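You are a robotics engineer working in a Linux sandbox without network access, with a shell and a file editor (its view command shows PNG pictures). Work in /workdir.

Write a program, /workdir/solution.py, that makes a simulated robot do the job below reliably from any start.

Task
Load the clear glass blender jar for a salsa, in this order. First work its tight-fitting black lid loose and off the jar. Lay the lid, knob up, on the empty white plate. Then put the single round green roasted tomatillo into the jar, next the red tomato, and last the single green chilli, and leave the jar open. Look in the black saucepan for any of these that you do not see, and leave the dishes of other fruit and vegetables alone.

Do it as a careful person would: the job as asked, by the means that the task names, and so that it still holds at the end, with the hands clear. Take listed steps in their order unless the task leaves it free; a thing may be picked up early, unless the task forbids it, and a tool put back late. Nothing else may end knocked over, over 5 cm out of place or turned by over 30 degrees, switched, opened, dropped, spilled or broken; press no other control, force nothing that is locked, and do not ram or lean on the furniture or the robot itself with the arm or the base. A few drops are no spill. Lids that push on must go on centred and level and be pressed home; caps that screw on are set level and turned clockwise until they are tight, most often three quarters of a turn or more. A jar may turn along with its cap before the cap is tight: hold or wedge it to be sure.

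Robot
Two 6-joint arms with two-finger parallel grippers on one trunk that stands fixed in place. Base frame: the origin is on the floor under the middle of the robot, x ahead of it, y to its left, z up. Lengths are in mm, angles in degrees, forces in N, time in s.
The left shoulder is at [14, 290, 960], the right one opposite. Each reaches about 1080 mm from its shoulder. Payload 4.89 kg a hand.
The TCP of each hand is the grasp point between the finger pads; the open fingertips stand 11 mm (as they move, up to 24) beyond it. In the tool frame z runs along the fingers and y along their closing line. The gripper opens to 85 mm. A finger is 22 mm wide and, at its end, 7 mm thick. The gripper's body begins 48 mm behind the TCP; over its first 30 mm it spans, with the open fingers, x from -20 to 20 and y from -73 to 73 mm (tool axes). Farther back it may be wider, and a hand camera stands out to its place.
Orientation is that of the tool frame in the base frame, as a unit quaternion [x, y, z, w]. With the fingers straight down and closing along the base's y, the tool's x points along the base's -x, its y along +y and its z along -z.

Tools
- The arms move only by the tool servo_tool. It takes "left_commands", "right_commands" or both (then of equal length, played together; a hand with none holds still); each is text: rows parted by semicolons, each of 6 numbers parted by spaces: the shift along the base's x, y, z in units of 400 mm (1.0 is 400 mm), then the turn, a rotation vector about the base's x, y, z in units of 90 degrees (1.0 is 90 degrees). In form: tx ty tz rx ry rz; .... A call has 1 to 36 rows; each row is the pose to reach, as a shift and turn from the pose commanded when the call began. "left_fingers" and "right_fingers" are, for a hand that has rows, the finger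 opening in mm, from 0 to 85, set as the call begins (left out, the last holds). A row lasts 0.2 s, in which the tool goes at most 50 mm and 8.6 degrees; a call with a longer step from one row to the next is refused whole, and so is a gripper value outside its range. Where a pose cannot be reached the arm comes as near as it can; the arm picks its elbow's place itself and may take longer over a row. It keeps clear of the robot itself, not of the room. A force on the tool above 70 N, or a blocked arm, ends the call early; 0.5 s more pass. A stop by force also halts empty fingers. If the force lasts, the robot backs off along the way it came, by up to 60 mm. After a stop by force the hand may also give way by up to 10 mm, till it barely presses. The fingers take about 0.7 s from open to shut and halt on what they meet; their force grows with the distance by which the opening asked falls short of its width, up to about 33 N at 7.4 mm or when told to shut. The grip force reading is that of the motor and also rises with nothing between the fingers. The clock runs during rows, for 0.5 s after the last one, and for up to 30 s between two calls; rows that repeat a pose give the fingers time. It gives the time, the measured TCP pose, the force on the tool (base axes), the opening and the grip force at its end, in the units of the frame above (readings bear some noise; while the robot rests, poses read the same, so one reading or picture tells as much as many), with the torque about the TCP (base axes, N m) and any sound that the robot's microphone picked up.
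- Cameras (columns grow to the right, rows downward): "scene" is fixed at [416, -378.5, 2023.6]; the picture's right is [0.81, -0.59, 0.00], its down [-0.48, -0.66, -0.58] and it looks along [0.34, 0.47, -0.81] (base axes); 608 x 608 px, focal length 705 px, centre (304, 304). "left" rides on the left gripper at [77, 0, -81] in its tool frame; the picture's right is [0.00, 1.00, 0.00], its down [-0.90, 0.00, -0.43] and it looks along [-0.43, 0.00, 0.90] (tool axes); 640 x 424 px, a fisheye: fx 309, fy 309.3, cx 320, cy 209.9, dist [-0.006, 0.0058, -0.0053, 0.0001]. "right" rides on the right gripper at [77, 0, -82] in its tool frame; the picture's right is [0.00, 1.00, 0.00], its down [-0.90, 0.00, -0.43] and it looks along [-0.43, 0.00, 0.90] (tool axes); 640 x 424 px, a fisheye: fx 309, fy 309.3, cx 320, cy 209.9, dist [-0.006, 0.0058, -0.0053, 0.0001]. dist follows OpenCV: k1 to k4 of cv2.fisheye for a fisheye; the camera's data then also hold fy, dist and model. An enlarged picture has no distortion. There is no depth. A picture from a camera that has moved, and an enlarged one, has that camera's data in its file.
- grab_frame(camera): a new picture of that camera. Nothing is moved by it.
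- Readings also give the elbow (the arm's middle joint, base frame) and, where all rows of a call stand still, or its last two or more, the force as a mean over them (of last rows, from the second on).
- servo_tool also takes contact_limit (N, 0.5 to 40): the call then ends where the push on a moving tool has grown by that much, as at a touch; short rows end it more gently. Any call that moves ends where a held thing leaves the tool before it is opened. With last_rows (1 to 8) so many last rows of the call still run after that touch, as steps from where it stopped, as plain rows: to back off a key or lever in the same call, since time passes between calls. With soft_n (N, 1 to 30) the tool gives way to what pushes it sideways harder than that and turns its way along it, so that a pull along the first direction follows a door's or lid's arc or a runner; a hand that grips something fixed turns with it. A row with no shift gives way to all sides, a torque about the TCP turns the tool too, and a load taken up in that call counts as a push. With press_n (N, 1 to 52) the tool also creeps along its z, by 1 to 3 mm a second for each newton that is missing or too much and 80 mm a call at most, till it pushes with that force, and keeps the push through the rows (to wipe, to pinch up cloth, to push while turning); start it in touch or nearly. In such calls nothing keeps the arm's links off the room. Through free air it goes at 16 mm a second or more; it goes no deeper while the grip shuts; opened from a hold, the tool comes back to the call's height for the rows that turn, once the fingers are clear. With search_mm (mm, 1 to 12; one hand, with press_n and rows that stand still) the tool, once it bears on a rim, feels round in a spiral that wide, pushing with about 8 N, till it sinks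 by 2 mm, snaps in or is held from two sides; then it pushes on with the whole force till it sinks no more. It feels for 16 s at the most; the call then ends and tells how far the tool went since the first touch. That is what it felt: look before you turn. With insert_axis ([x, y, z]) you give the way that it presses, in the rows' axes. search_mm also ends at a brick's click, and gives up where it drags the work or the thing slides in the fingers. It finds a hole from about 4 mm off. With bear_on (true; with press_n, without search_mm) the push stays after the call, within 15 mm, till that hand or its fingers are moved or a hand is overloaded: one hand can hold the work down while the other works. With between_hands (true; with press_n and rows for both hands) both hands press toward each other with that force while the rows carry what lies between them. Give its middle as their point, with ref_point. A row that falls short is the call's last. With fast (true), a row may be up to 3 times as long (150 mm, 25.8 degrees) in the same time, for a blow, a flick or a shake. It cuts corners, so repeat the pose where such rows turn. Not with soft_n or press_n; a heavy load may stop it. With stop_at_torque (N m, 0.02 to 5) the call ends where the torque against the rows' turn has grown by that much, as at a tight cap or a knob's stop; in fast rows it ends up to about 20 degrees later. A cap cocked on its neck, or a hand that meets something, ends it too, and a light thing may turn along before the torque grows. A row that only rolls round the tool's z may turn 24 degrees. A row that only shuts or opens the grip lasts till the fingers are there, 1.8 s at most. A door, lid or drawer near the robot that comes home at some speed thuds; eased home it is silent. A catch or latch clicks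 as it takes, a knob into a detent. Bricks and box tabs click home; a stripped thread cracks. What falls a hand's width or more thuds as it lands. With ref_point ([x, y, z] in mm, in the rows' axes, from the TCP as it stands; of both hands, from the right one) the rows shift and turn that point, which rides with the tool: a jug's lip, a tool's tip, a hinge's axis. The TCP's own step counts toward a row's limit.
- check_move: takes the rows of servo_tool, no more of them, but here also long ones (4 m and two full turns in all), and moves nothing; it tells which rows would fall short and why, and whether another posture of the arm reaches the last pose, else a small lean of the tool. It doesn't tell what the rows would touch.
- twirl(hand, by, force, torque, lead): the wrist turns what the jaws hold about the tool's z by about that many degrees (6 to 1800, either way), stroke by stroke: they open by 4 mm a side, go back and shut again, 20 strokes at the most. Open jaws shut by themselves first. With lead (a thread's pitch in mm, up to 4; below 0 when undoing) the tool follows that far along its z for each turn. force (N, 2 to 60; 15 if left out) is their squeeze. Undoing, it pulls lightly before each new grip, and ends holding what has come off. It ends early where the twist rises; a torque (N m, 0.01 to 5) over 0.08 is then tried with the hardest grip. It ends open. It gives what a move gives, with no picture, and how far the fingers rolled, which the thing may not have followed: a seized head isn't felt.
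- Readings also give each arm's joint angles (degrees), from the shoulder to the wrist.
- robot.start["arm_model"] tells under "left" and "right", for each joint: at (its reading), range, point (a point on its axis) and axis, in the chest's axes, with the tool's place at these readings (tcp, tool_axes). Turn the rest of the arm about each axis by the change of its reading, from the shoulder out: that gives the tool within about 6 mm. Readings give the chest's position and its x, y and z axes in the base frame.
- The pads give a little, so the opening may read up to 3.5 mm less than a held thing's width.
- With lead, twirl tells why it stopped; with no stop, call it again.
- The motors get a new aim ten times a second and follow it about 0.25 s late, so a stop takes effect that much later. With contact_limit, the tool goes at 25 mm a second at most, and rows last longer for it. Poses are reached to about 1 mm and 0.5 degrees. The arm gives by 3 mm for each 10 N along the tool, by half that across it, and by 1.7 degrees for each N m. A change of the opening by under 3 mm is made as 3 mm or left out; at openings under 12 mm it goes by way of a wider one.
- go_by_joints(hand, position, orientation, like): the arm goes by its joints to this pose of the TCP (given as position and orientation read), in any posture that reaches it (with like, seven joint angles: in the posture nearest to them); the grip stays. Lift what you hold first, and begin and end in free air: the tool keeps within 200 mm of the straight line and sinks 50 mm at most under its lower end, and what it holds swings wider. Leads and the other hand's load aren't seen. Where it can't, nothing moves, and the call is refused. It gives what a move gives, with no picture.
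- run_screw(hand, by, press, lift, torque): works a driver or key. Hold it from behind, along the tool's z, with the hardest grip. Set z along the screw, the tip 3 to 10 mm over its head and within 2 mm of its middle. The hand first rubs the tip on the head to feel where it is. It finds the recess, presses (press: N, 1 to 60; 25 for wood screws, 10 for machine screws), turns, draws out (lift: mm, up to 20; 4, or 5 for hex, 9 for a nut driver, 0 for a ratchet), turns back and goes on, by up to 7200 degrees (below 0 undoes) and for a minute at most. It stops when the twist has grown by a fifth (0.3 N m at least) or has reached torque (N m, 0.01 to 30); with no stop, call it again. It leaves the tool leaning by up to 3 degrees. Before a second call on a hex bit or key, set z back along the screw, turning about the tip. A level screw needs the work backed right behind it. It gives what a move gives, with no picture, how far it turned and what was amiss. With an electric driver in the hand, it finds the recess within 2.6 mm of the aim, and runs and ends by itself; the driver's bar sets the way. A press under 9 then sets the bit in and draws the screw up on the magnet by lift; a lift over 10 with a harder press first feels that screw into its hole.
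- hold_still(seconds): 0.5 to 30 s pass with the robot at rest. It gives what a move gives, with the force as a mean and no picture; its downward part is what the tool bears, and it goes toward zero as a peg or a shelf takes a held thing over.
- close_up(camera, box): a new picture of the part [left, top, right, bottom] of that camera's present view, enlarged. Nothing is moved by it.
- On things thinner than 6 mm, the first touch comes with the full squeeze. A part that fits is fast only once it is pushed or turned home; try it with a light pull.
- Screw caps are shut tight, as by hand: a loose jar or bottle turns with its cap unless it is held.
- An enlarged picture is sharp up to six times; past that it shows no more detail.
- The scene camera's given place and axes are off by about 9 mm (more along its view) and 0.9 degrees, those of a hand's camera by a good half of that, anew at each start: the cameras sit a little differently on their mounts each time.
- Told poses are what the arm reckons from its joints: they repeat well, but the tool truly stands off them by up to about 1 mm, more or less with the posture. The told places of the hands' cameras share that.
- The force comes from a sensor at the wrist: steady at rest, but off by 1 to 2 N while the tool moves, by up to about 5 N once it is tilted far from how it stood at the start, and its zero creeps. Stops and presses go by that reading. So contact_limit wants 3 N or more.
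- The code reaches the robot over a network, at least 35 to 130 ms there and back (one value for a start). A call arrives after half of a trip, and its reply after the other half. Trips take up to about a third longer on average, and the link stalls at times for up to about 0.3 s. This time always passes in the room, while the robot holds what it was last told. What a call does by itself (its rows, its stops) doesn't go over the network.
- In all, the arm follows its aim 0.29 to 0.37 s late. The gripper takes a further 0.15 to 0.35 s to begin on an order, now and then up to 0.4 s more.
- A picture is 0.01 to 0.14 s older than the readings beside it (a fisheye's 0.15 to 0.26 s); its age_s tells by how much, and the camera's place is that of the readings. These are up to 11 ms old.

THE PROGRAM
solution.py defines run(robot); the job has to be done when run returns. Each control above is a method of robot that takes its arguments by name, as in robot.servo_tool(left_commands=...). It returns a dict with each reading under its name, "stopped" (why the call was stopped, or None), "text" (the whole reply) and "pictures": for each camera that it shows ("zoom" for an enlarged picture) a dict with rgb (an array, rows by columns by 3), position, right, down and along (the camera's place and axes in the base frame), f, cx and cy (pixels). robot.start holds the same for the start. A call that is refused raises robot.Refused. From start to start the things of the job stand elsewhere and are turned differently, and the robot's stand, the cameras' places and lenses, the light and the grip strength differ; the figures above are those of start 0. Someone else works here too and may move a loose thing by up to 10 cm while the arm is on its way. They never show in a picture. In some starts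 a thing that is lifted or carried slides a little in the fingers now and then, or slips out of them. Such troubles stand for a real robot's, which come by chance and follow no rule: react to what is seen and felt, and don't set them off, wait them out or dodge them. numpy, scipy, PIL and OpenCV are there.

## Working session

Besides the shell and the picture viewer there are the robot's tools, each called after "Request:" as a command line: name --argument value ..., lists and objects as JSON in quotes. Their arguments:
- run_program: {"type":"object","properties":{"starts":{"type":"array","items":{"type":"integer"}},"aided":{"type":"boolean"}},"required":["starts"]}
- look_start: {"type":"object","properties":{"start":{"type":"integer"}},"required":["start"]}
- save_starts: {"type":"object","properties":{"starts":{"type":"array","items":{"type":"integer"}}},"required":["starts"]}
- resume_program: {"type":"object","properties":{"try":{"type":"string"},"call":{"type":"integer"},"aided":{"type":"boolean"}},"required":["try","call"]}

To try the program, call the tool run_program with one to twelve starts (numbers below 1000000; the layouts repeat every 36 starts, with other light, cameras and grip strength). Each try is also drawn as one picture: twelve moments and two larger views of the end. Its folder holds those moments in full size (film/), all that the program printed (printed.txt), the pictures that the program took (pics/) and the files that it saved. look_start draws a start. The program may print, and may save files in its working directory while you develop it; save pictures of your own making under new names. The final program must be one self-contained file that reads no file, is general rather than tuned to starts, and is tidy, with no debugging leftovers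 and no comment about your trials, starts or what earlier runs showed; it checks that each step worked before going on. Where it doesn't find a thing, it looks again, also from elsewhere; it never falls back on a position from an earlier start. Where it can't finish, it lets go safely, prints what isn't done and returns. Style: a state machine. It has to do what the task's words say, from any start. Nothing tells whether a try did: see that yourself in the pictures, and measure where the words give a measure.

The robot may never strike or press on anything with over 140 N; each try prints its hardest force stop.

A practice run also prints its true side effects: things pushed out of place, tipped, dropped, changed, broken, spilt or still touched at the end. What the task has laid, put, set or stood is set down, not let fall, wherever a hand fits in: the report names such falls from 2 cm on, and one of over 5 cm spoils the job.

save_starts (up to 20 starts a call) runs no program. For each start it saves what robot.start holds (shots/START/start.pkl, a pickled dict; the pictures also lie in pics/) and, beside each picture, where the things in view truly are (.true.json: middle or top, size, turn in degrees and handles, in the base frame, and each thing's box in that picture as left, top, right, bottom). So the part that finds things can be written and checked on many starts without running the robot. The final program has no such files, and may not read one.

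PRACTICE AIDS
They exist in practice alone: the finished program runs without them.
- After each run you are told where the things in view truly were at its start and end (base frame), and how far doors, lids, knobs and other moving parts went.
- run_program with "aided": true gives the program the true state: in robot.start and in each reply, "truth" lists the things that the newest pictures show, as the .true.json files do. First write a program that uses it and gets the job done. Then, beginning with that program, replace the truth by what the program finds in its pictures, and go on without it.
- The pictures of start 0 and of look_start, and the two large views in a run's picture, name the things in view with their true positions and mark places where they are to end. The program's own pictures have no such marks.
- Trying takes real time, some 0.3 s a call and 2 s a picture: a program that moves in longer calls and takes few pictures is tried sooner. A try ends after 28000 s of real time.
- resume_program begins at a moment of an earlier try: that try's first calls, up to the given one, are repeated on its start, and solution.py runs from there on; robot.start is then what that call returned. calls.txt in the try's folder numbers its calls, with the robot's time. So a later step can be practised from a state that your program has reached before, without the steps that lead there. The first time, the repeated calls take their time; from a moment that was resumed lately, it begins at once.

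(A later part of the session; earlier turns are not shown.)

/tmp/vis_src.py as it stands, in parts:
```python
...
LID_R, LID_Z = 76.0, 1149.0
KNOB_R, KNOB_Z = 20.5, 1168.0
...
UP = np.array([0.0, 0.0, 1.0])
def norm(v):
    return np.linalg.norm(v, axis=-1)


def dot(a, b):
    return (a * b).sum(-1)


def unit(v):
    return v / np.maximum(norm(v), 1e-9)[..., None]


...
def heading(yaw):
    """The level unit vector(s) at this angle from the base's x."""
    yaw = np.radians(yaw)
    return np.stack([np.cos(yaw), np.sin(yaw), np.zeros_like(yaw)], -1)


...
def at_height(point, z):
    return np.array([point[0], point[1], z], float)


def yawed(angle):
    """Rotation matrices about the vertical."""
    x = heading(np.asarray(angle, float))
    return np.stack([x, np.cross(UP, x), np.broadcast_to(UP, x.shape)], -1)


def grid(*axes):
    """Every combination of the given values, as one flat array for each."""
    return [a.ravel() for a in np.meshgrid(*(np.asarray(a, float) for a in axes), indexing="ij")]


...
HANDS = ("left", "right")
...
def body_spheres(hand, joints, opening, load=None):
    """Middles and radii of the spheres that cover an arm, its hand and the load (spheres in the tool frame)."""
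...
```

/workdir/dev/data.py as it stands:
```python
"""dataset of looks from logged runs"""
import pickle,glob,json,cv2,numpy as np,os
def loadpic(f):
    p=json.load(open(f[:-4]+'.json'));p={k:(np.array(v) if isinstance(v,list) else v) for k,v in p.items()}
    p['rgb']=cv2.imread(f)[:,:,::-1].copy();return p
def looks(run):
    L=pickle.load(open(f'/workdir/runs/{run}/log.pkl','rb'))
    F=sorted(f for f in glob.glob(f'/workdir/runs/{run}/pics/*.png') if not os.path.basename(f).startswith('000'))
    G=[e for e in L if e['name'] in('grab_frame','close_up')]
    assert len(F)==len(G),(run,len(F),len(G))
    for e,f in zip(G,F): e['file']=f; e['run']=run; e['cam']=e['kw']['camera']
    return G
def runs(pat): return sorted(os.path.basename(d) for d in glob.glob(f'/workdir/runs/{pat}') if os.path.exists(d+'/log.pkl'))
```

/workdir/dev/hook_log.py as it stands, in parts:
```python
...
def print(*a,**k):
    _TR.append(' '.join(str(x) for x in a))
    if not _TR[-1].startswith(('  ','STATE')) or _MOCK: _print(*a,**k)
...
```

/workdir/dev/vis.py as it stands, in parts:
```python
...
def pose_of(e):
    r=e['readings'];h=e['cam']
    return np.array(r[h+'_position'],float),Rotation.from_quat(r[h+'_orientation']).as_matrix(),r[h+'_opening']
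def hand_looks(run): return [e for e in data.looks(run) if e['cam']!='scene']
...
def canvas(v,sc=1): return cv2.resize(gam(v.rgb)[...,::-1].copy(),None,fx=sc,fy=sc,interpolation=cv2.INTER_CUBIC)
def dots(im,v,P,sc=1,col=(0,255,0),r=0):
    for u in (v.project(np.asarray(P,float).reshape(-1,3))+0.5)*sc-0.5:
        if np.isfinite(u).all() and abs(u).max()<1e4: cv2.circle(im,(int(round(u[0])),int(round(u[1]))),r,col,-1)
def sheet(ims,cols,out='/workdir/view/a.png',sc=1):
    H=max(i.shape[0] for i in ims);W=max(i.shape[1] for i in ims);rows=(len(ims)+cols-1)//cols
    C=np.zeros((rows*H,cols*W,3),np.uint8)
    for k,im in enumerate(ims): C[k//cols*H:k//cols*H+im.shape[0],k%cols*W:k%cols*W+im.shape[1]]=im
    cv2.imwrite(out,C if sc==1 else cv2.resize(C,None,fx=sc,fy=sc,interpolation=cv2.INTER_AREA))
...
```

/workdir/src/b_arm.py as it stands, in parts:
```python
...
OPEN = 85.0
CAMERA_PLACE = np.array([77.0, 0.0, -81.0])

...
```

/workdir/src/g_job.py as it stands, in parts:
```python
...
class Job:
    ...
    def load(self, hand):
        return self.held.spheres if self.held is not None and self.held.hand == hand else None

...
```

View /workdir/view/a.png

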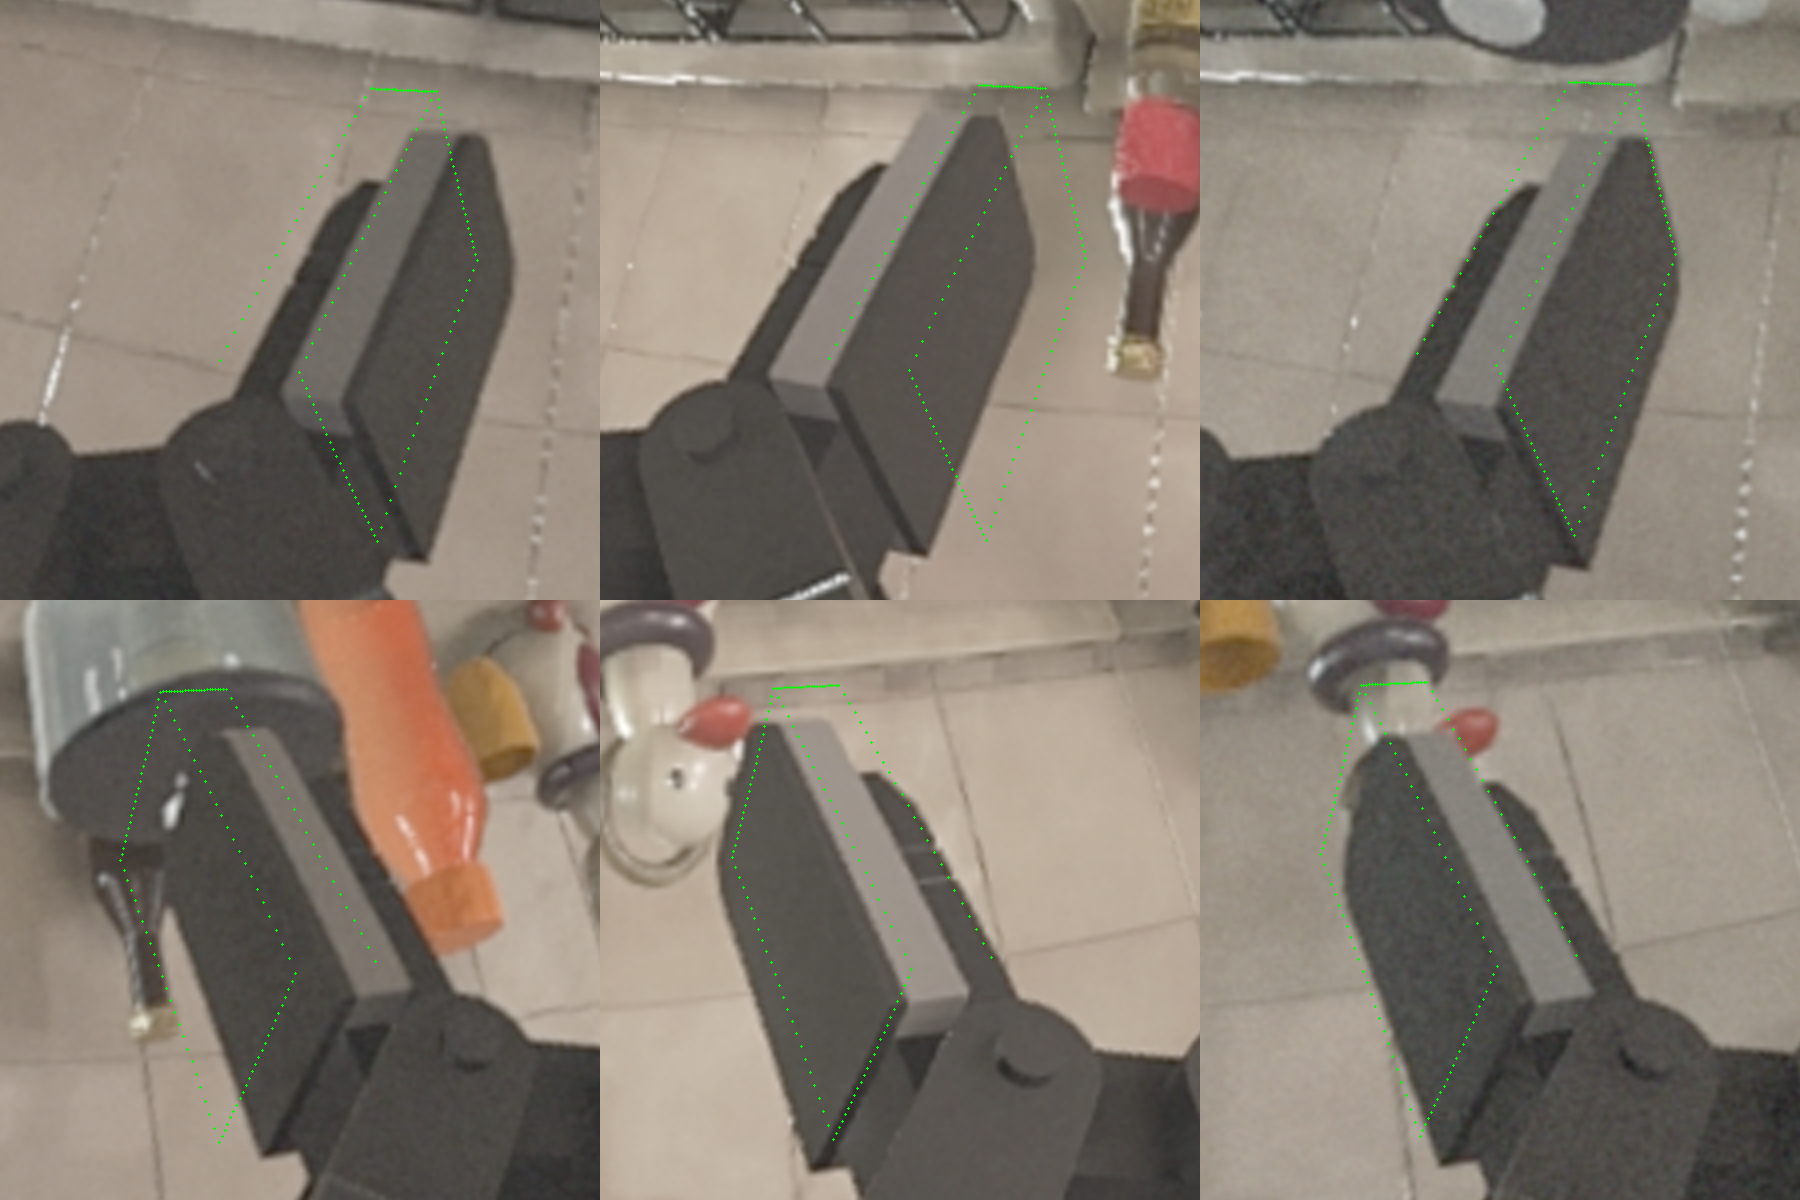

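```bash
cd /workdir && cat > src/e_see.py <<'E'
# ---------------------------------------------------------------- pictures

# A tone weighs the logarithms of red, green and blue, so that a clear step across an edge comes to about 1.
LIGHT = np.array([1.0, 1.0, 1.0])
COOL = np.array([-12.0, 0.0, 12.0])
BLURS = (0.8, 1.5, 3.0, 6.0)


@dataclass
class Edge:
    """Part of the outline of a thing, for each of many guesses of its place."""
    points: np.ndarray
    outward: np.ndarray     # unit vectors across the edge and across the line of sight
    weight: np.ndarray
    tones: tuple            # the inside exceeds the outside in at least one of them


class View:
    """A picture from a hand's camera."""

    def __init__(self, picture, mount_error):
        self.rgb = picture["rgb"].astype(np.float32)
        self.logs = [np.log(cv2.GaussianBlur(self.rgb, (0, 0), blur) + 12.0) for blur in BLURS]
        self.focal = np.array([picture["f"], picture["fy"]])
        self.centre = np.array([picture["cx"], picture["cy"]])
        self.dist = np.r_[picture["dist"][::-1], 1.0]
        self.axes = np.array([picture["right"], picture["down"], picture["along"]], float)
        self.place = picture["position"] + mount_error @ self.axes
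        height, width = self.rgb.shape[:2]
        rows, columns = np.mgrid[:height, :width]
        self.offsets = (np.stack([columns, rows], -1) - self.centre) / self.focal
        self.clear = (norm(self.offsets) < 1.02).astype(np.float32)

    def project(self, points):
        local = (points - self.place) @ self.axes.T
        aside = np.maximum(np.hypot(local[..., 0], local[..., 1]), 1e-6)
        angle = np.arctan2(aside, local[..., 2])
        angle *= np.polyval(self.dist, np.minimum(angle, 1.3) ** 2)
        return self.centre + self.focal * local[..., :2] * (angle / aside)[..., None]

    def hide(self, middles, radii):
        """Leave out the parts of the picture that these spheres cover."""
        offsets = self.offsets[2::4, 2::4]
        angle = norm(offsets)[..., None]
        rays = np.concatenate([offsets * np.sinc(angle / np.pi), np.cos(angle)], -1) @ self.axes
        to = middles - self.place
        apart = norm(to) > radii + 20.0
        covered = (rays @ to[apart].T > np.sqrt(dot(to, to)[apart] - radii[apart] ** 2)).any(-1)
        self.clear *= cv2.resize(1.0 - covered.astype(np.float32), self.clear.shape[::-1])

    @staticmethod
    def sample(image, pixels):
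        flat = pixels.reshape(-1, 2).astype(np.float32)
        values = cv2.remap(image, np.resize(flat, (len(flat) // 4096 + 1, 4096, 2)), None, cv2.INTER_LINEAR)
        return values.reshape(-1, *image.shape[2:])[:len(flat)].reshape(pixels.shape[:-1] + image.shape[2:])

    def sees(self, points):
        return self.sample(self.clear, self.project(points)) > 0.99

    def colour(self, points):
        """Logarithms of red, green and blue where the points are."""
        return self.sample(self.logs[1], self.project(points))

    def steps(self, edge, slack):
        """How clear the step is at each point of an edge, if that lies within `slack` of it; and the points' weights."""
        pixel = norm(edge.points - self.place)[..., None] / self.focal[0]
        reach = np.maximum(slack, 1.2 * pixel)
        logs = self.logs[np.searchsorted(BLURS[1:], 0.8 * np.median(reach / pixel))]
        inside, outside = (self.project(edge.points + side * reach * edge.outward) for side in (-1.0, 1.0))
        seen = np.minimum(self.sample(self.clear, inside), self.sample(self.clear, outside)) > 0.99
        step = (self.sample(logs, inside) - self.sample(logs, outside)) @ np.transpose(edge.tones)
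        return np.tanh(step.max(-1)), seen * edge.weight


# ---------------------------------------------------------------- fitting outlines to pictures

def across(view, points, tangent, outward):
    normal = unit(np.cross(tangent, points - view.place))
    return normal * np.sign(dot(normal, outward))[..., None]


def ring_edge(view, middles, radius, weight, tones, count=48, face=0):
    """A level circle. With face 1 (-1), only where it bounds the outline of a cylinder whose top (bottom) it is."""
    outward = heading(np.arange(count) * 360.0 / count)
    points = middles[:, None] + radius * outward
    sight = view.place - points
    used = (dot(sight, outward) > 0.0) != (face * sight[..., 2] > 0.0) if face else np.ones(points.shape[:2])
    return Edge(points, across(view, points, np.cross(UP, outward), outward), used * weight / count, tones)


def side_edges(view, starts, ends, radii, weight, tones, count=10):
    """The two sides of a round bar or cone."""
    axis, length = unit(ends - starts)[:, None], norm(ends - starts)[:, None]
    to_camera = (view.place - starts)[:, None]
    along = dot(to_camera, axis)
    radial = to_camera - along[..., None] * axis
    cos = (radii[0] + (radii[1] - radii[0]) * along / length) / np.maximum(norm(radial), 1e-6)
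    side, share = grid([-1, 1], (np.arange(count) + 0.5) / count)
    sin = side * np.sqrt(np.maximum(1.0 - cos ** 2, 0.0))
    outward = cos[..., None] * unit(radial) + sin[..., None] * np.cross(axis, unit(radial))
    rise = length[..., None] * axis + (radii[1] - radii[0]) * outward
    points = starts[:, None] + radii[0] * outward + share[:, None] * rise
    return Edge(points, across(view, points, rise, outward), (np.abs(sin) > 0.2) * weight / (2 * count), tones)


def oval_edge(view, middles, yaws, size, weight, tones, count=28):
    """The outline of an ellipsoid that lies level."""
    sight = unit(middles - view.place)
    right = unit(np.cross(view.axes[1], sight))
    circle = heading(np.arange(count) * 360.0 / count)[:, :2] @ np.stack([right, np.cross(sight, right)], 1)
    half = yawed(yaws) * np.asarray(size) / 2
    stretched = circle @ half
    points = middles[:, None] + unit(stretched) @ np.swapaxes(half, 1, 2)
    return Edge(points, circle, norm(np.roll(points, 1, 1) - points) * weight / (np.pi * np.mean(size)), tones)


def match(views, outline, guesses, slack):
    """How well the outline at each guess matches the views: near 1 if it is wholly seen and all its edges are clear."""
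    scores = []
    for first in range(0, len(guesses), 1000):
        total, seen = 0.0, 0.2
        for view in views:
            for edge in outline(view, guesses[first:first + 1000]):
                steps, weights = view.steps(edge, slack)
                total, seen = total + dot(steps, weights), seen + weights.sum(-1)
        scores.append(total / seen)
    return np.concatenate(scores)


def fit(views, outline, guesses, spacing, slack, keep=6):
    """The best match (its parameters and score), refined from the best of the guesses, which lie `spacing` apart."""
    spacing = np.asarray(spacing, float)
    if not len(guesses):
        return None, 0.0
    scores, picks = match(views, outline, guesses, slack), []
    for _ in range(keep):
        picks.append(guesses[np.argmax(scores)])
        scores[(np.abs(guesses - picks[-1]) <= 2.5 * spacing + 1e-6).all(-1)] = -np.inf
    picks = np.array(picks)
    nudges = np.stack(grid(*([-2, -1, 0, 1, 2] if step else [0] for step in spacing)), -1) * spacing
    for shrink in (0.5, 0.25, 0.12, 0.06):
        guesses = picks[:, None] + shrink * nudges
        scores = match(views, outline, guesses.reshape(-1, len(spacing)), shrink * slack).reshape(len(picks), -1)
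        order = np.argsort(-scores.max(-1))[:max(len(picks) // 2, 1)]
        picks = guesses[order, scores[order].argmax(-1)]
    return picks[0], scores.max()


def places(low, high, z, step):
    """Guesses all over a level rectangle."""
    return np.stack(grid(np.arange(low[0], high[0], step), np.arange(low[1], high[1], step), [z]), -1)


def places_about(point, reach, step):
    return places(point - reach, point + reach + 1.0, point[2], step)


E
cat >> dev/vis.py <<'E'
def T(e,n,k='centre'):
    t=e['truth'].get(n); return None if t is None else np.array(t[k],float)
def true_knob(e): return T(e,'blender lid','handles')[0]
def true_jar(e):
    t=e['truth']['blender jar']; return at_height(np.array(t['handles'][0])-106.7*heading(t['yaw']),900.),t['yaw']
def bodies_of(e):
    r=e['readings']; return [body_spheres(h,np.array(r[h+'_joint angles'])[[0,1,3,4,5,6]],r[h+'_opening'],e['load'][h]) for h in HANDS]
def mkview(e,err=np.zeros(3),hide=True):
    v=View(data.loadpic(e['file']),err)
    if hide:
        for m,r in bodies_of(e): v.hide(m,r+4)
    return v
def draw(im,v,edges,sc=1,slack=0):
    for E in edges:
        st,w=v.steps(E,slack)
        for p,s,ww,w0 in zip(E.points[0],st[0],w[0],np.broadcast_to(E.weight,st.shape)[0]):
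            if w0>0: dots(im,v,p,sc,(255,0,0) if ww==0 else (0,255,0) if s>0.4 else (0,255,255) if s>0 else (0,0,255),1 if sc>1 else 0)
E
cat > dev/v1.py <<'E'
exec(open('/workdir/dev/vis.py').read())
import time
MOUNT=np.array([77,0,-81.4]); AX=np.array([[0,1,0],[-0.9032,0,-0.4292],[-0.4292,0,0.9032]])
def pad_outline(P,opening):
    tip,ln,y0,y1,xw,cut=P
    h=opening/2
    L=[((-xw,h,tip),(-xw,h,tip-ln),(0,-1,0),1,12),((-xw,h,tip),(xw,h,tip),(0,0,1),1,10),
       ((xw,h+y0,tip),(xw,h+y0,tip-ln),(0,1,0),1,12),((xw,h+y1,tip-cut),(xw,h+y1,tip-ln),(0,-1,0),1,8),
       ((xw,h,tip),(xw,h+y1,tip),(0,0,1),1,5),((xw,h+y0,tip-ln),(xw,h+y1,tip-ln),(0,0,1),1,5),((-xw,h,tip-ln),(-xw,h+y1,tip-ln),(0,0,-1),1,3)]
    pts=[];tan=[];out=[]
    for a,b,o,w,n in L:
        a,b,o=map(np.array,(a,b,o))
        for s in(1,-1):
            m=np.array([1,s,1]); pts+=list((a+((np.arange(n)+.5)/n)[:,None]*(b-a))*m); tan+=[(b-a)*m]*n; out+=[o*m]*n
    pts=(np.array(pts)-MOUNT)@AX.T; tan=np.array(tan)@AX.T; out=np.array(out)@AX.T
    def outline(v,g):
        p=v.place+(pts-g[:,None])@v.axes
        return [Edge(p,across(v,p,tan@v.axes,out@v.axes),np.full(len(pts),1/len(pts)),(-LIGHT,))]
    return outline
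if __name__=='__main__':
    S=[]
    for run in data.runs('01[67]*'):
        G=hand_looks(run)
        for h in HANDS:
            vs=[View(data.loadpic(f'/workdir/runs/{run}/pics/000_{h}.png'),np.zeros(3))]+[mkview(e,hide=False) for e in G if e['cam']==h][:1]
            S.append((run,h,vs))
    P=np.array([11,37,1.5,7,11,8.])
    g=np.stack(grid(*[np.arange(-10.5,11,1.5)]*3),-1)
    R=[];t=time.time()
    for run,h,vs in S:
        x,s=fit(vs,pad_outline(P,85.),g,[1.5]*3,1.2); R.append(x); print(run,h,(x@AX).round(1),round(s,2))
    R=np.array(R); print(time.time()-t,(R@AX).mean(0),(R@AX).std(0))
    ims=[]
    for k in (0,5,20,31):
        v=S[k][2][1]; im=canvas(v,4); draw(im,v,pad_outline(P,85.)(v,R[k][None]),4); ims+=[im[250*4:390*4,130*4:250*4],im[250*4:390*4,390*4:510*4]]
    sheet(ims,4)
    pickle.dump(R,open('/tmp/R.pkl','wb'))
E
python dev/v1.py
```

```text
016_start0 left [ 0.5  0.3 -4.5] 0.65
016_start0 right [1.4 2.8 2.5] 0.57
016_start10 left [ 0.2 -3.  -7.8] 0.59
016_start10 right [-2.7  2.5  1.7] 0.58
016_start13 left [ 1.9 -1.1  2.1] 0.65
016_start13 right [-6.4  1.5 -0.3] 0.51
016_start17 left [-6.3  1.4  3.9] 0.64
016_start17 right [ 1.8  3.  -9.5] 0.56
016_start20 left [1.  0.6 1. ] 0.67
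016_start20 right [-4.7  2.2  7.6] 0.55
016_start3 left [2.5 2.7 9.3] 0.63
016_start3 right [-3.8  1.3 -1.4] 0.58
016_start30 left [ 1.6 -0.6 -1.8] 0.62
016_start30 right [-1.  -6.   0.3] 0.54
016_start4 left [ 6.3 -4.  -8. ] 0.7
016_start4 right [  1.7   0.5 -10. ] 0.58
017_start108 left [-1.  -1.1 -1. ] 0.64
017_start108 right [ 3.2 -4.1  1.1] 0.57
017_start109 left [-1.4  3.   3.8] 0.62
017_start109 right [-0.3  2.3 10.7] 0.58
017_start110 left [ 3.9 -1.5 -1.2] 0.68
017_start110 right [-3.2  1.5 -4.4] 0.58
017_start111 left [-2.  -4.3 13.2] 0.6
017_start111 right [ 0.6 -1.4  1.8] 0.58
017_start115 left [ 2.9 -2.8 -7.8] 0.66
017_start115 right [2.3 5.1 3.3] 0.56
017_start118 left [-7.  -0.8 -0.1] 0.63
017_start118 right [ 0.4 -0.4 -0.7] 0.56
017_start119 left [  5.    4.9 -11. ] 0.67
017_start119 right [5.9 1.9 3.2] 0.59
017_start123 left [-1.4 -2.9  1.9] 0.71
017_start123 right [-3.  -2.1  3. ] 0.63
017_start126 left [-4.6 -3.2  7.5] 0.68
017_start126 right [ 0.4  4.5 -5.3] 0.55
017_start127 left [-0.8 -6.4 -2.4] 0.65
017_start127 right [-5.2 -2.5  8.4] 0.54
017_start135 left [1.1 2.8 6.3] 0.65
017_start135 right [1.7 2.  7. ] 0.57
017_start137 left [4.8 2.2 7.4] 0.66
017_start137 right [-1.9  1.3  9.1] 0.58
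13.975411415100098 [-0.143541   0.051375   0.9730692] [3.32416247 2.88445142 5.93025513]
```

View /workdir/view/a.png

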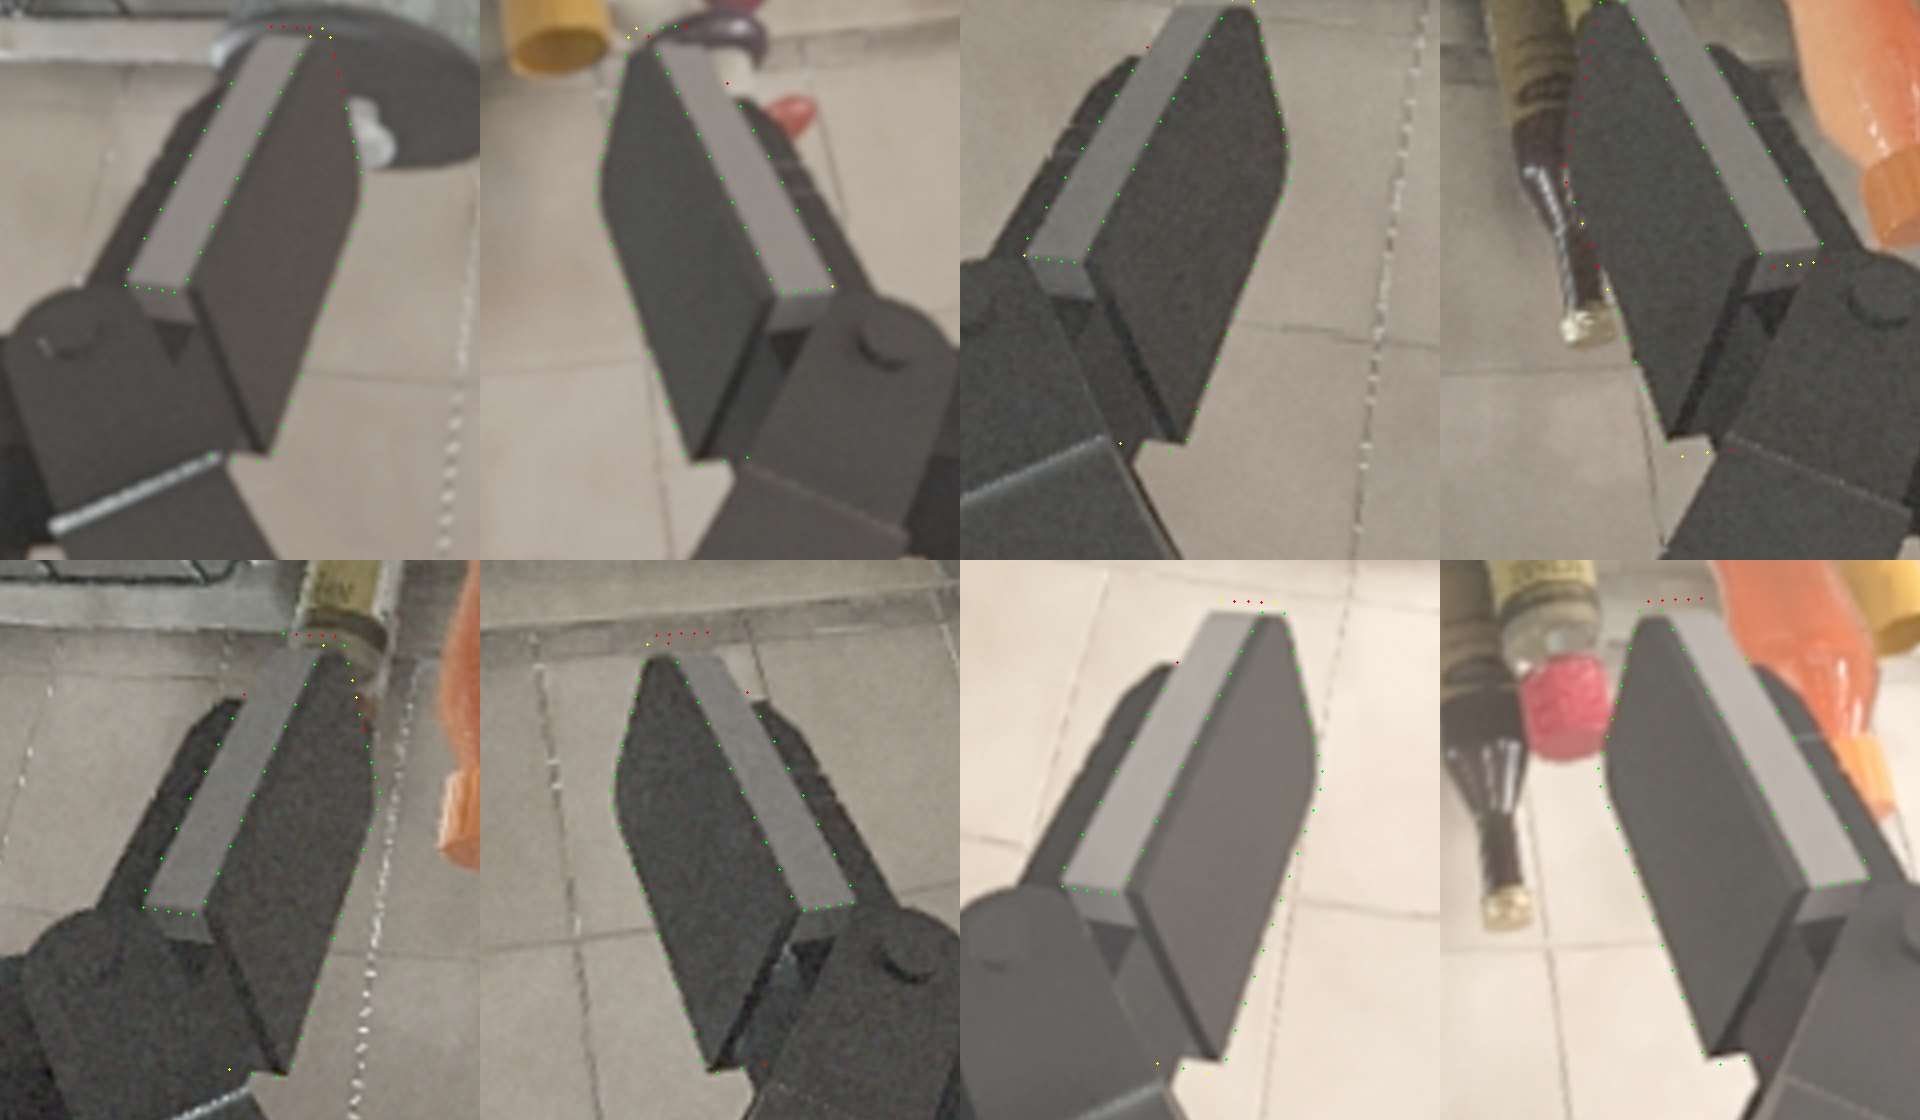

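```bash
cd /workdir && cat > dev/v2.py <<'E'
__name__='x'
exec(open('/workdir/dev/v1.py').read())
from scipy.optimize import minimize
S=[]
for run in data.runs('01[67]*'):
    G=hand_looks(run)
    for h in HANDS: S.append([mkview(e,hide=False) for e in G if e['cam']==h][:1])
R=pickle.load(open('/tmp/R.pkl','rb'))
S=S[::2][:10]+S[1::2][10:]; R=np.vstack([R[::2][:10],R[1::2][10:]])
def po(P,op):
    return pad_outline(P[:6],op+2*P[6])
P=np.array([9,35,1.5,7,11,8.,0])
for it in range(5):
    f=lambda P:-np.mean([match(vs,po(np.r_[P[:5],8,P[5]],85.),r[None],0)[0] for vs,r in zip(S,R)])
    o=minimize(f,np.r_[P[:5],P[6]],method='Nelder-Mead',options=dict(maxfev=150,initial_simplex=np.r_[P[:5],P[6]]+np.vstack([np.zeros(6),0.4*np.eye(6)])))
    P=np.r_[o.x[:5],8,o.x[5]]
    R=np.array([fit(vs,po(P,85.),r[None],[1.0]*3,0.8,keep=1)[0] for vs,r in zip(S,R)])
    print(P.round(2),o.fun,(R@AX).mean(0))
E
python dev/v2.py
```

```text
[ 9.35 34.74  2.57  7.81 10.11  8.   -0.42] -0.6631989187521613 [0.1117236 0.4245    1.177961 ]
[ 9.43 34.88  2.49  7.74 10.14  8.   -0.4 ] -0.6800586422849506 [0.0943128 0.4215    1.1796518]
[ 9.43 34.89  2.48  7.73 10.15  8.   -0.39] -0.6802385821067317 [0.0943128 0.4215    1.1796518]
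[ 9.43 34.89  2.48  7.73 10.15  8.   -0.39] -0.6802518629568154 [0.0943128 0.4215    1.1796518]
[ 9.43 34.89  2.48  7.73 10.15  8.   -0.39] -0.6802518629568154 [0.0943128 0.4215    1.1796518]
```

```bash
cd /workdir && cat >> src/e_see.py <<'E'
# ---------------------------------------------------------------- the things' outlines

CAMERA_AXES = np.array([[0.0, 1.0, 0.0], [-0.9032, 0.0, -0.4292], [-0.4292, 0.0, 0.9032]])
# Edges of an open finger in the tool frame: start, end, the way from their dark side to their light one, point count.
PAD_EDGES = (((-10.2, 42.1, 9.0), (-10.2, 42.1, -25.9), (0, -1, 0), 12),
             ((-10.2, 42.1, 9.0), (10.2, 42.1, 9.0), (0, 0, 1), 10),
             ((10.2, 44.6, 9.0), (10.2, 44.6, -25.9), (0, 1, 0), 12),
             ((10.2, 49.8, 1.0), (10.2, 49.8, -25.9), (0, -1, 0), 8),
             ((10.2, 42.1, 9.0), (10.2, 49.8, 9.0), (0, 0, 1), 5),
             ((10.2, 44.6, -25.9), (10.2, 49.8, -25.9), (0, 0, 1), 5))


def pad_outline(view, mount_errors):
    """The hand's own open fingers, as its camera would see them if it sat so far off its told place."""
    points, tangents, outward = [], [], []
    for mirror in ((1, 1, 1), (1, -1, 1)):
        for *edge, count in PAD_EDGES:
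            start, end, lighter = np.array(edge) * mirror
            points += list(np.linspace(start, end, 2 * count + 1)[1::2] - CAMERA_PLACE)
            tangents += [end - start] * count
            outward += [lighter] * count
    points, tangents, outward = (np.array(a) @ CAMERA_AXES.T @ view.axes for a in (points, tangents, outward))
    points = view.place + points - mount_errors[:, None] @ view.axes
    return [Edge(points, across(view, points, tangents, outward), np.full(len(tangents), 1 / len(tangents)), (-LIGHT,))]


def find_mount_error(views):
    return fit(views, pad_outline, np.stack(grid(*[np.arange(-13.5, 14.0, 1.5)] * 3), -1), [1.5] * 3, 1.2)


def lid_outline(view, knobs):
    dark, white = (-LIGHT, COOL), (LIGHT,)
    top = knobs + (LID_Z - KNOB_Z) * UP
    return [ring_edge(view, top, LID_R, 0.7, dark, face=1), ring_edge(view, top - 10.0 * UP, LID_R, 0.7, dark, face=-1),
            ring_edge(view, knobs + 3.0 * UP, KNOB_R, 0.3, white, 20, 1),
            ring_edge(view, knobs - 4.0 * UP, KNOB_R, 0.3, white, 20, -1)]


E
sed -i 's/CAMERA_PLACE = np.array(\[77.0, 0.0, -81.0\])/CAMERA_PLACE = np.array([77.0, 0.0, -81.4])/' src/b_arm.py
cat >> dev/vis.py <<'E'
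import os
_CAL=pickle.load(open('/tmp/cal.pkl','rb')) if os.path.exists('/tmp/cal.pkl') else {}
def cal(run,h):
    if (run,h) not in _CAL:
        vs=[View(data.loadpic(f'/workdir/runs/{run}/pics/000_{h}.png'),np.zeros(3))]+[mkview(e,hide=False) for e in hand_looks(run) if e['cam']==h][:1]
        _CAL[run,h]=find_mount_error(vs)[0]; pickle.dump(_CAL,open('/tmp/cal.pkl','wb'))
    return _CAL[run,h]
def V(e,hide=True): return mkview(e,cal(e['run'],e['cam']),hide)
E
cat > dev/v3.py <<'E'
exec(open('/workdir/dev/vis.py').read())
ims=[];R=[]
for run in data.runs('016*'):
    for e in hand_looks(run):
        if e['why'] not in('measure_knob',): continue
        v=V(e); k=true_knob(e)
        x,s=fit([v],lid_outline,places_about(k+[3,3,0],30,6),[6,6,3],6)
        F=pose_of(e)[1]; R.append(np.r_[x-k,(x-k)@F])
        print(run,e['n'],k,(x-k).round(1),((x-k)@F).round(1),round(s,2))
        if len(ims)<9 and len(R)%3==1:
            im=canvas(v,2); im[cv2.resize(v.clear,None,fx=2,fy=2)<0.5]//=2; draw(im,v,lid_outline(v,k[None]),2); ims.append(im[:700,200:1080])
R=np.array(R);print(R.mean(0).round(1),R.std(0).round(1))
sheet(ims,3,sc=0.75)
E
python dev/v3.py
```

```text
016_start0 8 [1022.   99. 1168.] [ 6.7  0.  -1.9] [-1.7 -0.6  6.7] 0.46
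016_start0 14 [1022.  100. 1168.] [ 5.2 -5.2 -2.4] [-1.5 -0.   7.5] 0.44
016_start0 17 [1022.  100. 1168.] [ 5.2  0.  -1.9] [-0.9 -0.9  5.3] 0.46
016_start0 23 [1021.  101. 1168.] [ 4.1 -4.1 -2.4] [-0.8  0.2  6.2] 0.43
016_start0 31 [1021.  101. 1168.] [-5.2  5.9  0. ] [ 3.4  3.8 -6. ] 0.4
016_start0 50 [848. 638. 945.] [ 6.  11.2 -5.4] [-1.6 -1.7 13.6] 0.44
016_start10 12 [ 777.  120. 1168.] [ 2.6 -2.6 -3.8] [-2.  -1.3  4.8] 0.64
016_start10 30 [865. 536. 945.] [ 1.9 -1.6 -2.6] [-1.2 -1.   3.2] 0.5
016_start13 8 [ 863.   87. 1168.] [-4.5  1.1  1.3] [ 0.6 -3.9 -2.8] 0.39
016_start13 14 [ 863.   87. 1168.] [ 3.7  3.  -2.2] [-1.4 -0.1  5.1] 0.58
016_start13 31 [ 863.   87. 1168.] [ 1.9 -1.5 -2.2] [-0.9 -0.6  3.1] 0.61
016_start13 49 [747. 663. 945.] [-0.1 -1.2  0. ] [ 1.  -0.5 -0.6] 0.38
016_start17 8 [ 755.  173. 1168.] [ 1.4 -2.2 -4.8] [-1.4 -1.4  5.1] 0.66
016_start17 16 [ 754.  103. 1168.] [ 0.7 -2.2 -5.2] [-0.7 -1.7  5.4] 0.63
016_start17 32 [ 754.  103. 1168.] [ 0.7 -2.2 -4.1] [-0.8 -1.7  4.3] 0.63
016_start17 40 [ 753.  173. 1168.] [ 1.5 -2.6 -5. ] [-1.6 -1.7  5.4] 0.69
016_start17 42 [ 753.  173. 1168.] [ 0.7 -3.  -3.6] [-1.5 -1.2  4.3] 0.62
016_start17 48 [ 752.  174. 1168.] [ 2.6  0.7 -5.2] [-0.3 -1.5  5.7] 0.67
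016_start17 56 [ 752.  174. 1168.] [ 2.2 -3.  -4.7] [-1.6 -1.5  5.6] 0.63
016_start17 74 [764. 624. 945.] [ 1.8 -1.1 -4.1] [ 0.2 -1.7  4.3] 0.42
016_start20 8 [ 828.   62. 1168.] [ 2.6  0.  -2.5] [-1.   0.2  3.4] 0.59
016_start20 14 [ 828.   62. 1168.] [ 1.5 -2.3 -2.7] [-1.   0.2  3.7] 0.5
016_start20 21 [ 828.   62. 1168.] [ 3.  -1.5 -2.8] [-1.5 -0.1  4.1] 0.57
016_start20 39 [784. 424. 945.] [-1.9 -2.7  0.4] [ 2.6 -0.6 -2. ] 0.36
016_start3 8 [ 915.  202. 1168.] [ 3.  -1.5 -1.7] [-2.  -0.7  3.1] 0.62
016_start3 16 [ 864.  154. 1168.] [ 2.6 -1.5 -0.8] [-2.2 -0.8  2.1] 0.62
016_start3 33 [ 864.  154. 1168.] [-0.4  1.1 -5.6] [-3.6 -0.7  4.4] 0.77
016_start3 41 [ 914.  202. 1168.] [-0.4  1.5 -5.6] [-3.8 -1.   4.3] 0.78
016_start3 48 [ 914.  202. 1168.] [ 3.4 -0.8 -1.5] [-2.2  0.1  3. ] 0.64
016_start3 66 [868. 440. 945.] [-1.2 -0.1  0.4] [ 0.6  0.8 -0.8] 0.4
016_start30 8 [ 783.  118. 1168.] [ 2.2 -1.1 -5. ] [-0.5 -0.7  5.6] 0.62
016_start30 14 [ 784.  117. 1168.] [-0.4 -2.2 -4.9] [-0.  -1.4  5.2] 0.62
016_start30 22 [ 784.  117. 1168.] [ 1.8 -1.1 -5.6] [-0.1 -0.3  6. ] 0.61
016_start30 40 [884. 362. 945.] [ 0.4 -1.5 -5.6] [ 0.8 -1.   5.6] 0.55
016_start4 8 [ 854.  298. 1168.] [ 3.4  0.7 -3.4] [-1.2 -0.8  4.6] 0.67
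016_start4 14 [ 854.  298. 1168.] [ 1.1 -2.6 -3. ] [-1.  -0.2  4.1] 0.56
016_start4 21 [ 854.  298. 1168.] [ 2.3 -0.4 -3.8] [-0.9  0.   4.3] 0.67
016_start4 40 [764. 708. 945.] [-1.5 -1.5 -1.1] [2.3 0.6 0.3] 0.38
[ 1.6 -0.7 -3.  -0.8 -0.7  3.9] [2.4 2.8 1.9 1.4 1.1 3.2]
```

View /workdir/view/a.png

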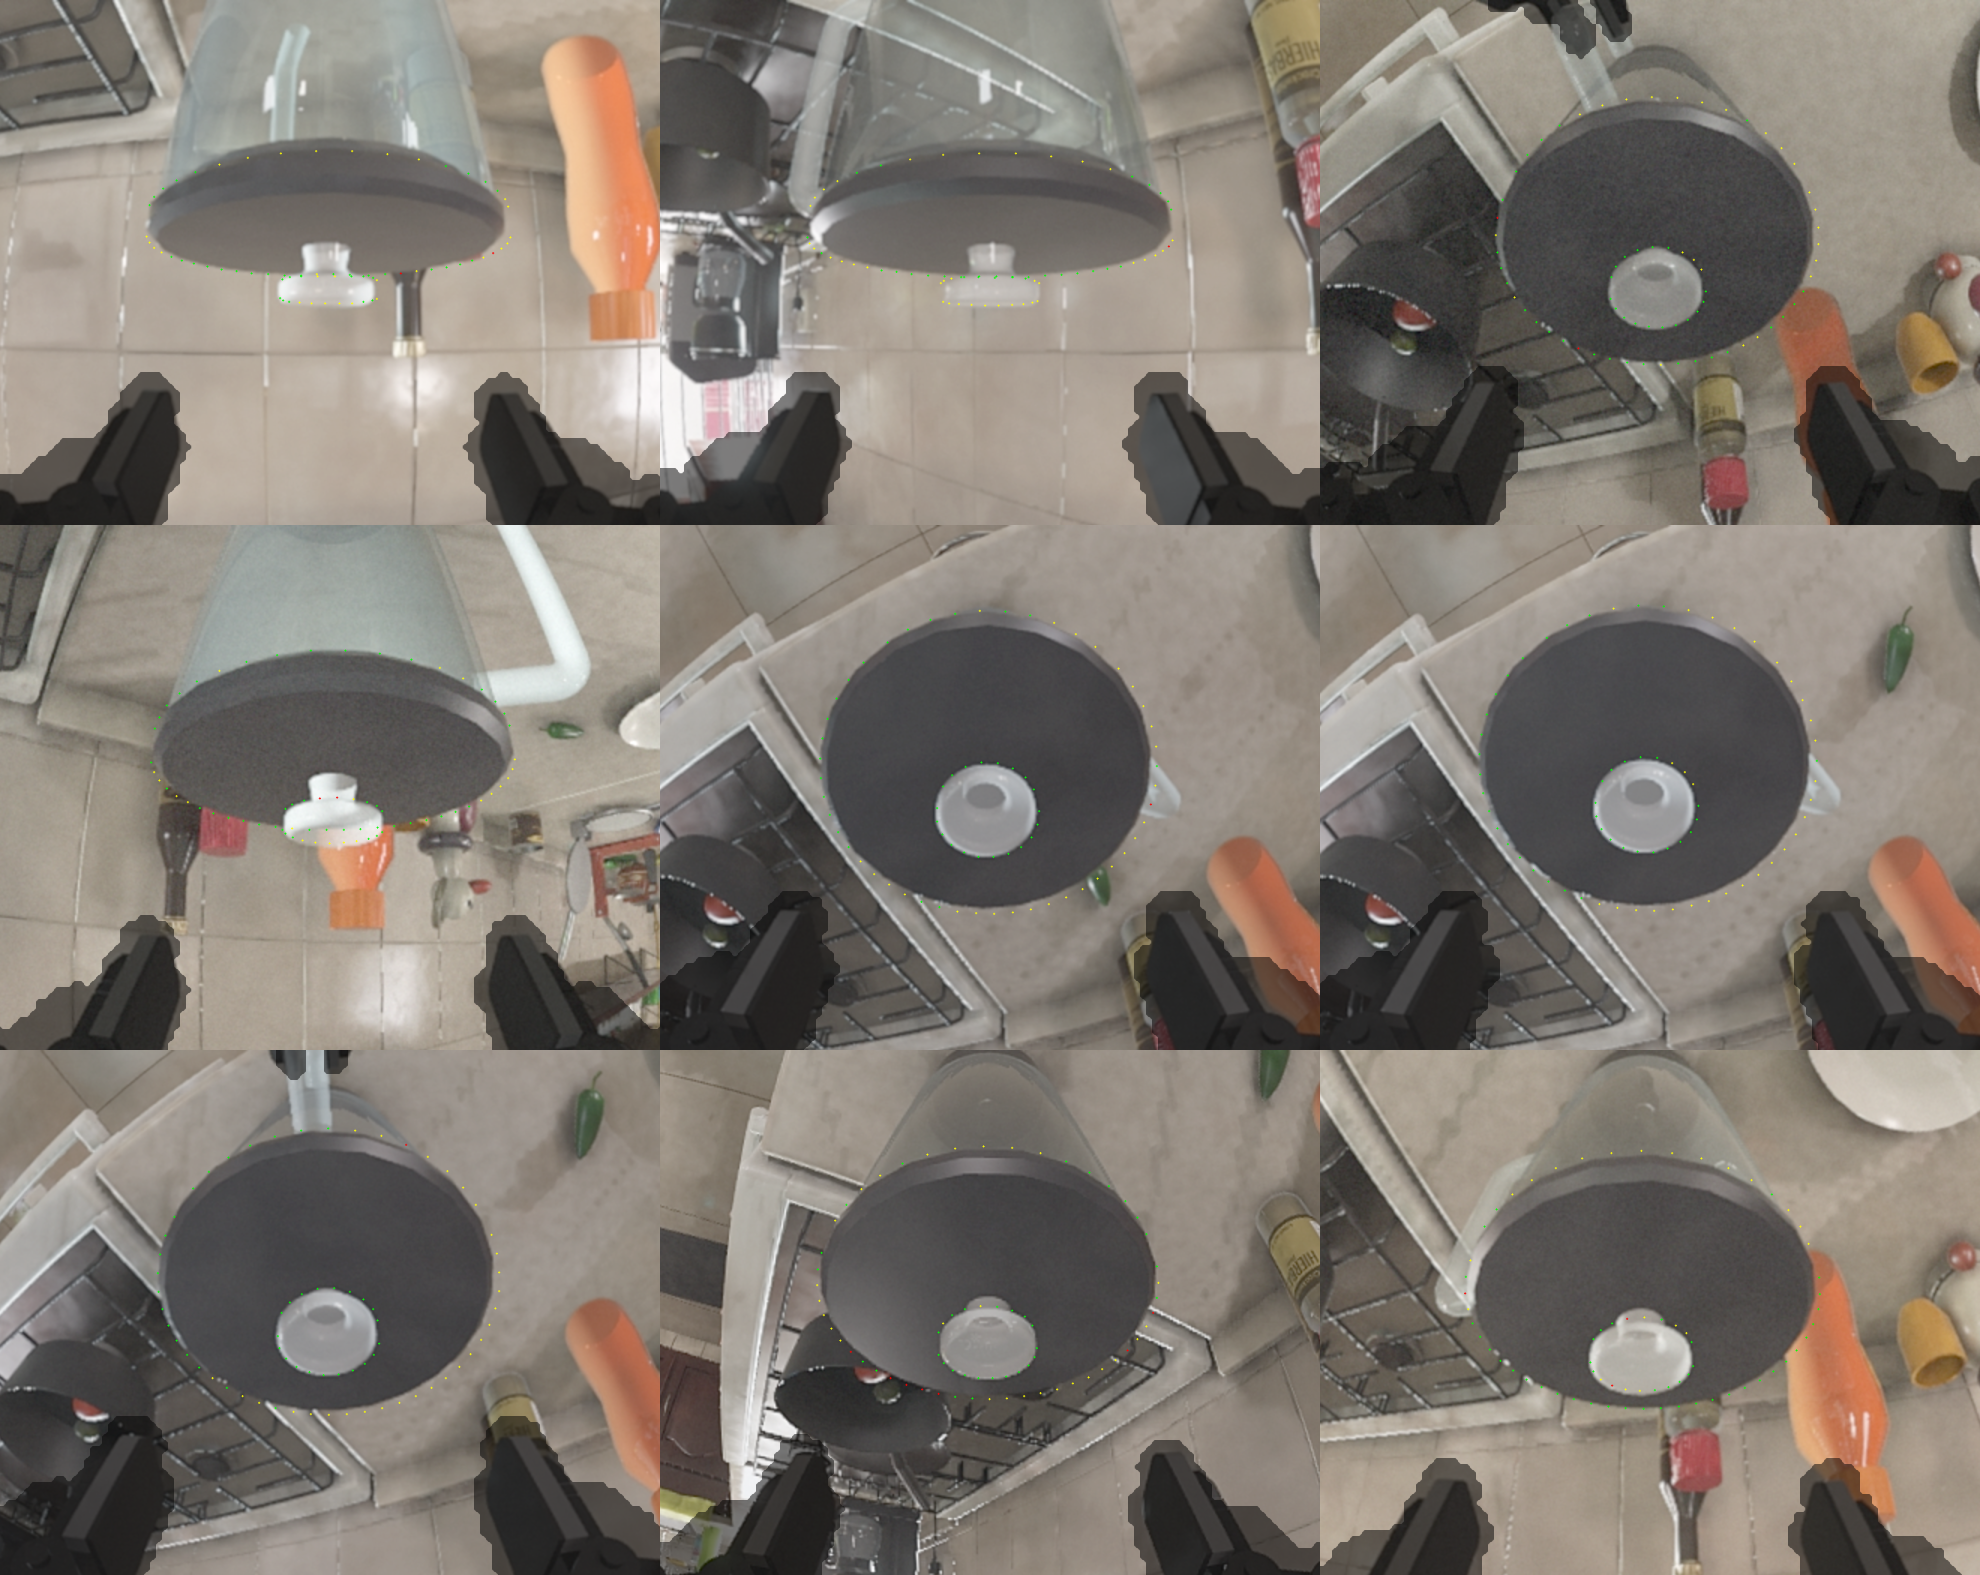

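```bash
cd /workdir && cat > dev/v4.py <<'E'
exec(open('/workdir/dev/vis.py').read())
from scipy.optimize import minimize
def tune(S,make,P,slacks=(2.0,0.),step=1.0,bias=True):
    P=np.r_[P,np.zeros(3)]
    base=[v.place.copy() for v,_ in S]
    for sl in slacks:
        def f(P):
            for (v,_),b in zip(S,base): v.place=b+(P[-3:]@CAMERA_AXES.T@v.axes if bias else 0)
            return -np.mean([match([v],make(P[:-3]),g[None],sl)[0] for v,g in S])
        for _ in range(2):
            o=minimize(f,P,method='Nelder-Mead',options=dict(maxfev=60*len(P),initial_simplex=P+np.vstack([0*P,step*np.eye(len(P))]))); P=o.x
        print(sl,P.round(1),round(o.fun,3),flush=True)
    return P
if __name__=='__main__':
    E=[e for run in data.runs('016*') for e in hand_looks(run)]
    S=[(V(e),true_knob(e)) for e in E if e['why'] in('measure_knob',) and true_knob(e)[2]>1100][::2]+[(V(e),true_knob(e)) for e in E if e['why'] in('measure_handle',)][::2]
    def make(P):
        def o(view,k):
            dark,white=(-LIGHT,COOL),(LIGHT,)
            return [ring_edge(view,k+P[0]*UP,P[1],0.7,dark,face=1),ring_edge(view,k+P[2]*UP,P[3],0.7,dark,face=-1),
                    ring_edge(view,k+P[4]*UP,P[5],0.3,white,20,1),ring_edge(view,k+P[6]*UP,P[7],0.3,white,20,-1)]
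        return o
    tune(S,make,[-19,73,-30,75,3,20,-4,20])
    S=[(V(e),true_jar(e)[0]) for e in E if e['why'] in('measure_jar',)][::2]+[(V(e),true_jar(e)[0]) for e in E if e['why'] in('measure_handle','check')][::2]
    def make(P):
        def o(view,j):
            return [ring_edge(view,j+P[0]*UP,P[1],0.5,(COOL,),64),ring_edge(view,j+P[0]*UP,P[2],0.2,(-COOL,),64),
                    *[side_edges(view,j+30*UP,j+225*UP,(P[3],P[4]),0.4,(COOL,),16)],
                    ring_edge(view,j+P[5]*UP,P[6],0.3,(-LIGHT,),32,-1)]
        return o
    tune(S,make,[235,73,67,53,72,1,49])
E
time python dev/v4.py
```

```text
2.0 [-19.1  72.9 -30.3  74.9   4.7  20.2  -3.9  20.1   0.1   0.4  -1.9] -0.673
0.0 [-19.5  72.8 -28.5  75.8   3.9  20.1  -4.   20.    0.7   0.5  -1.9] -0.555
2.0 [232.6  73.3  65.4  53.2  71.3  -3.8  46.1   0.6   0.6   1.8] -0.336
0.0 [233.5  73.1  65.1  52.8  71.9  -4.3  46.3   1.    0.6   1.7] -0.245
real	2m23.559s
user	2m12.172s
sys	0m0.984s
```

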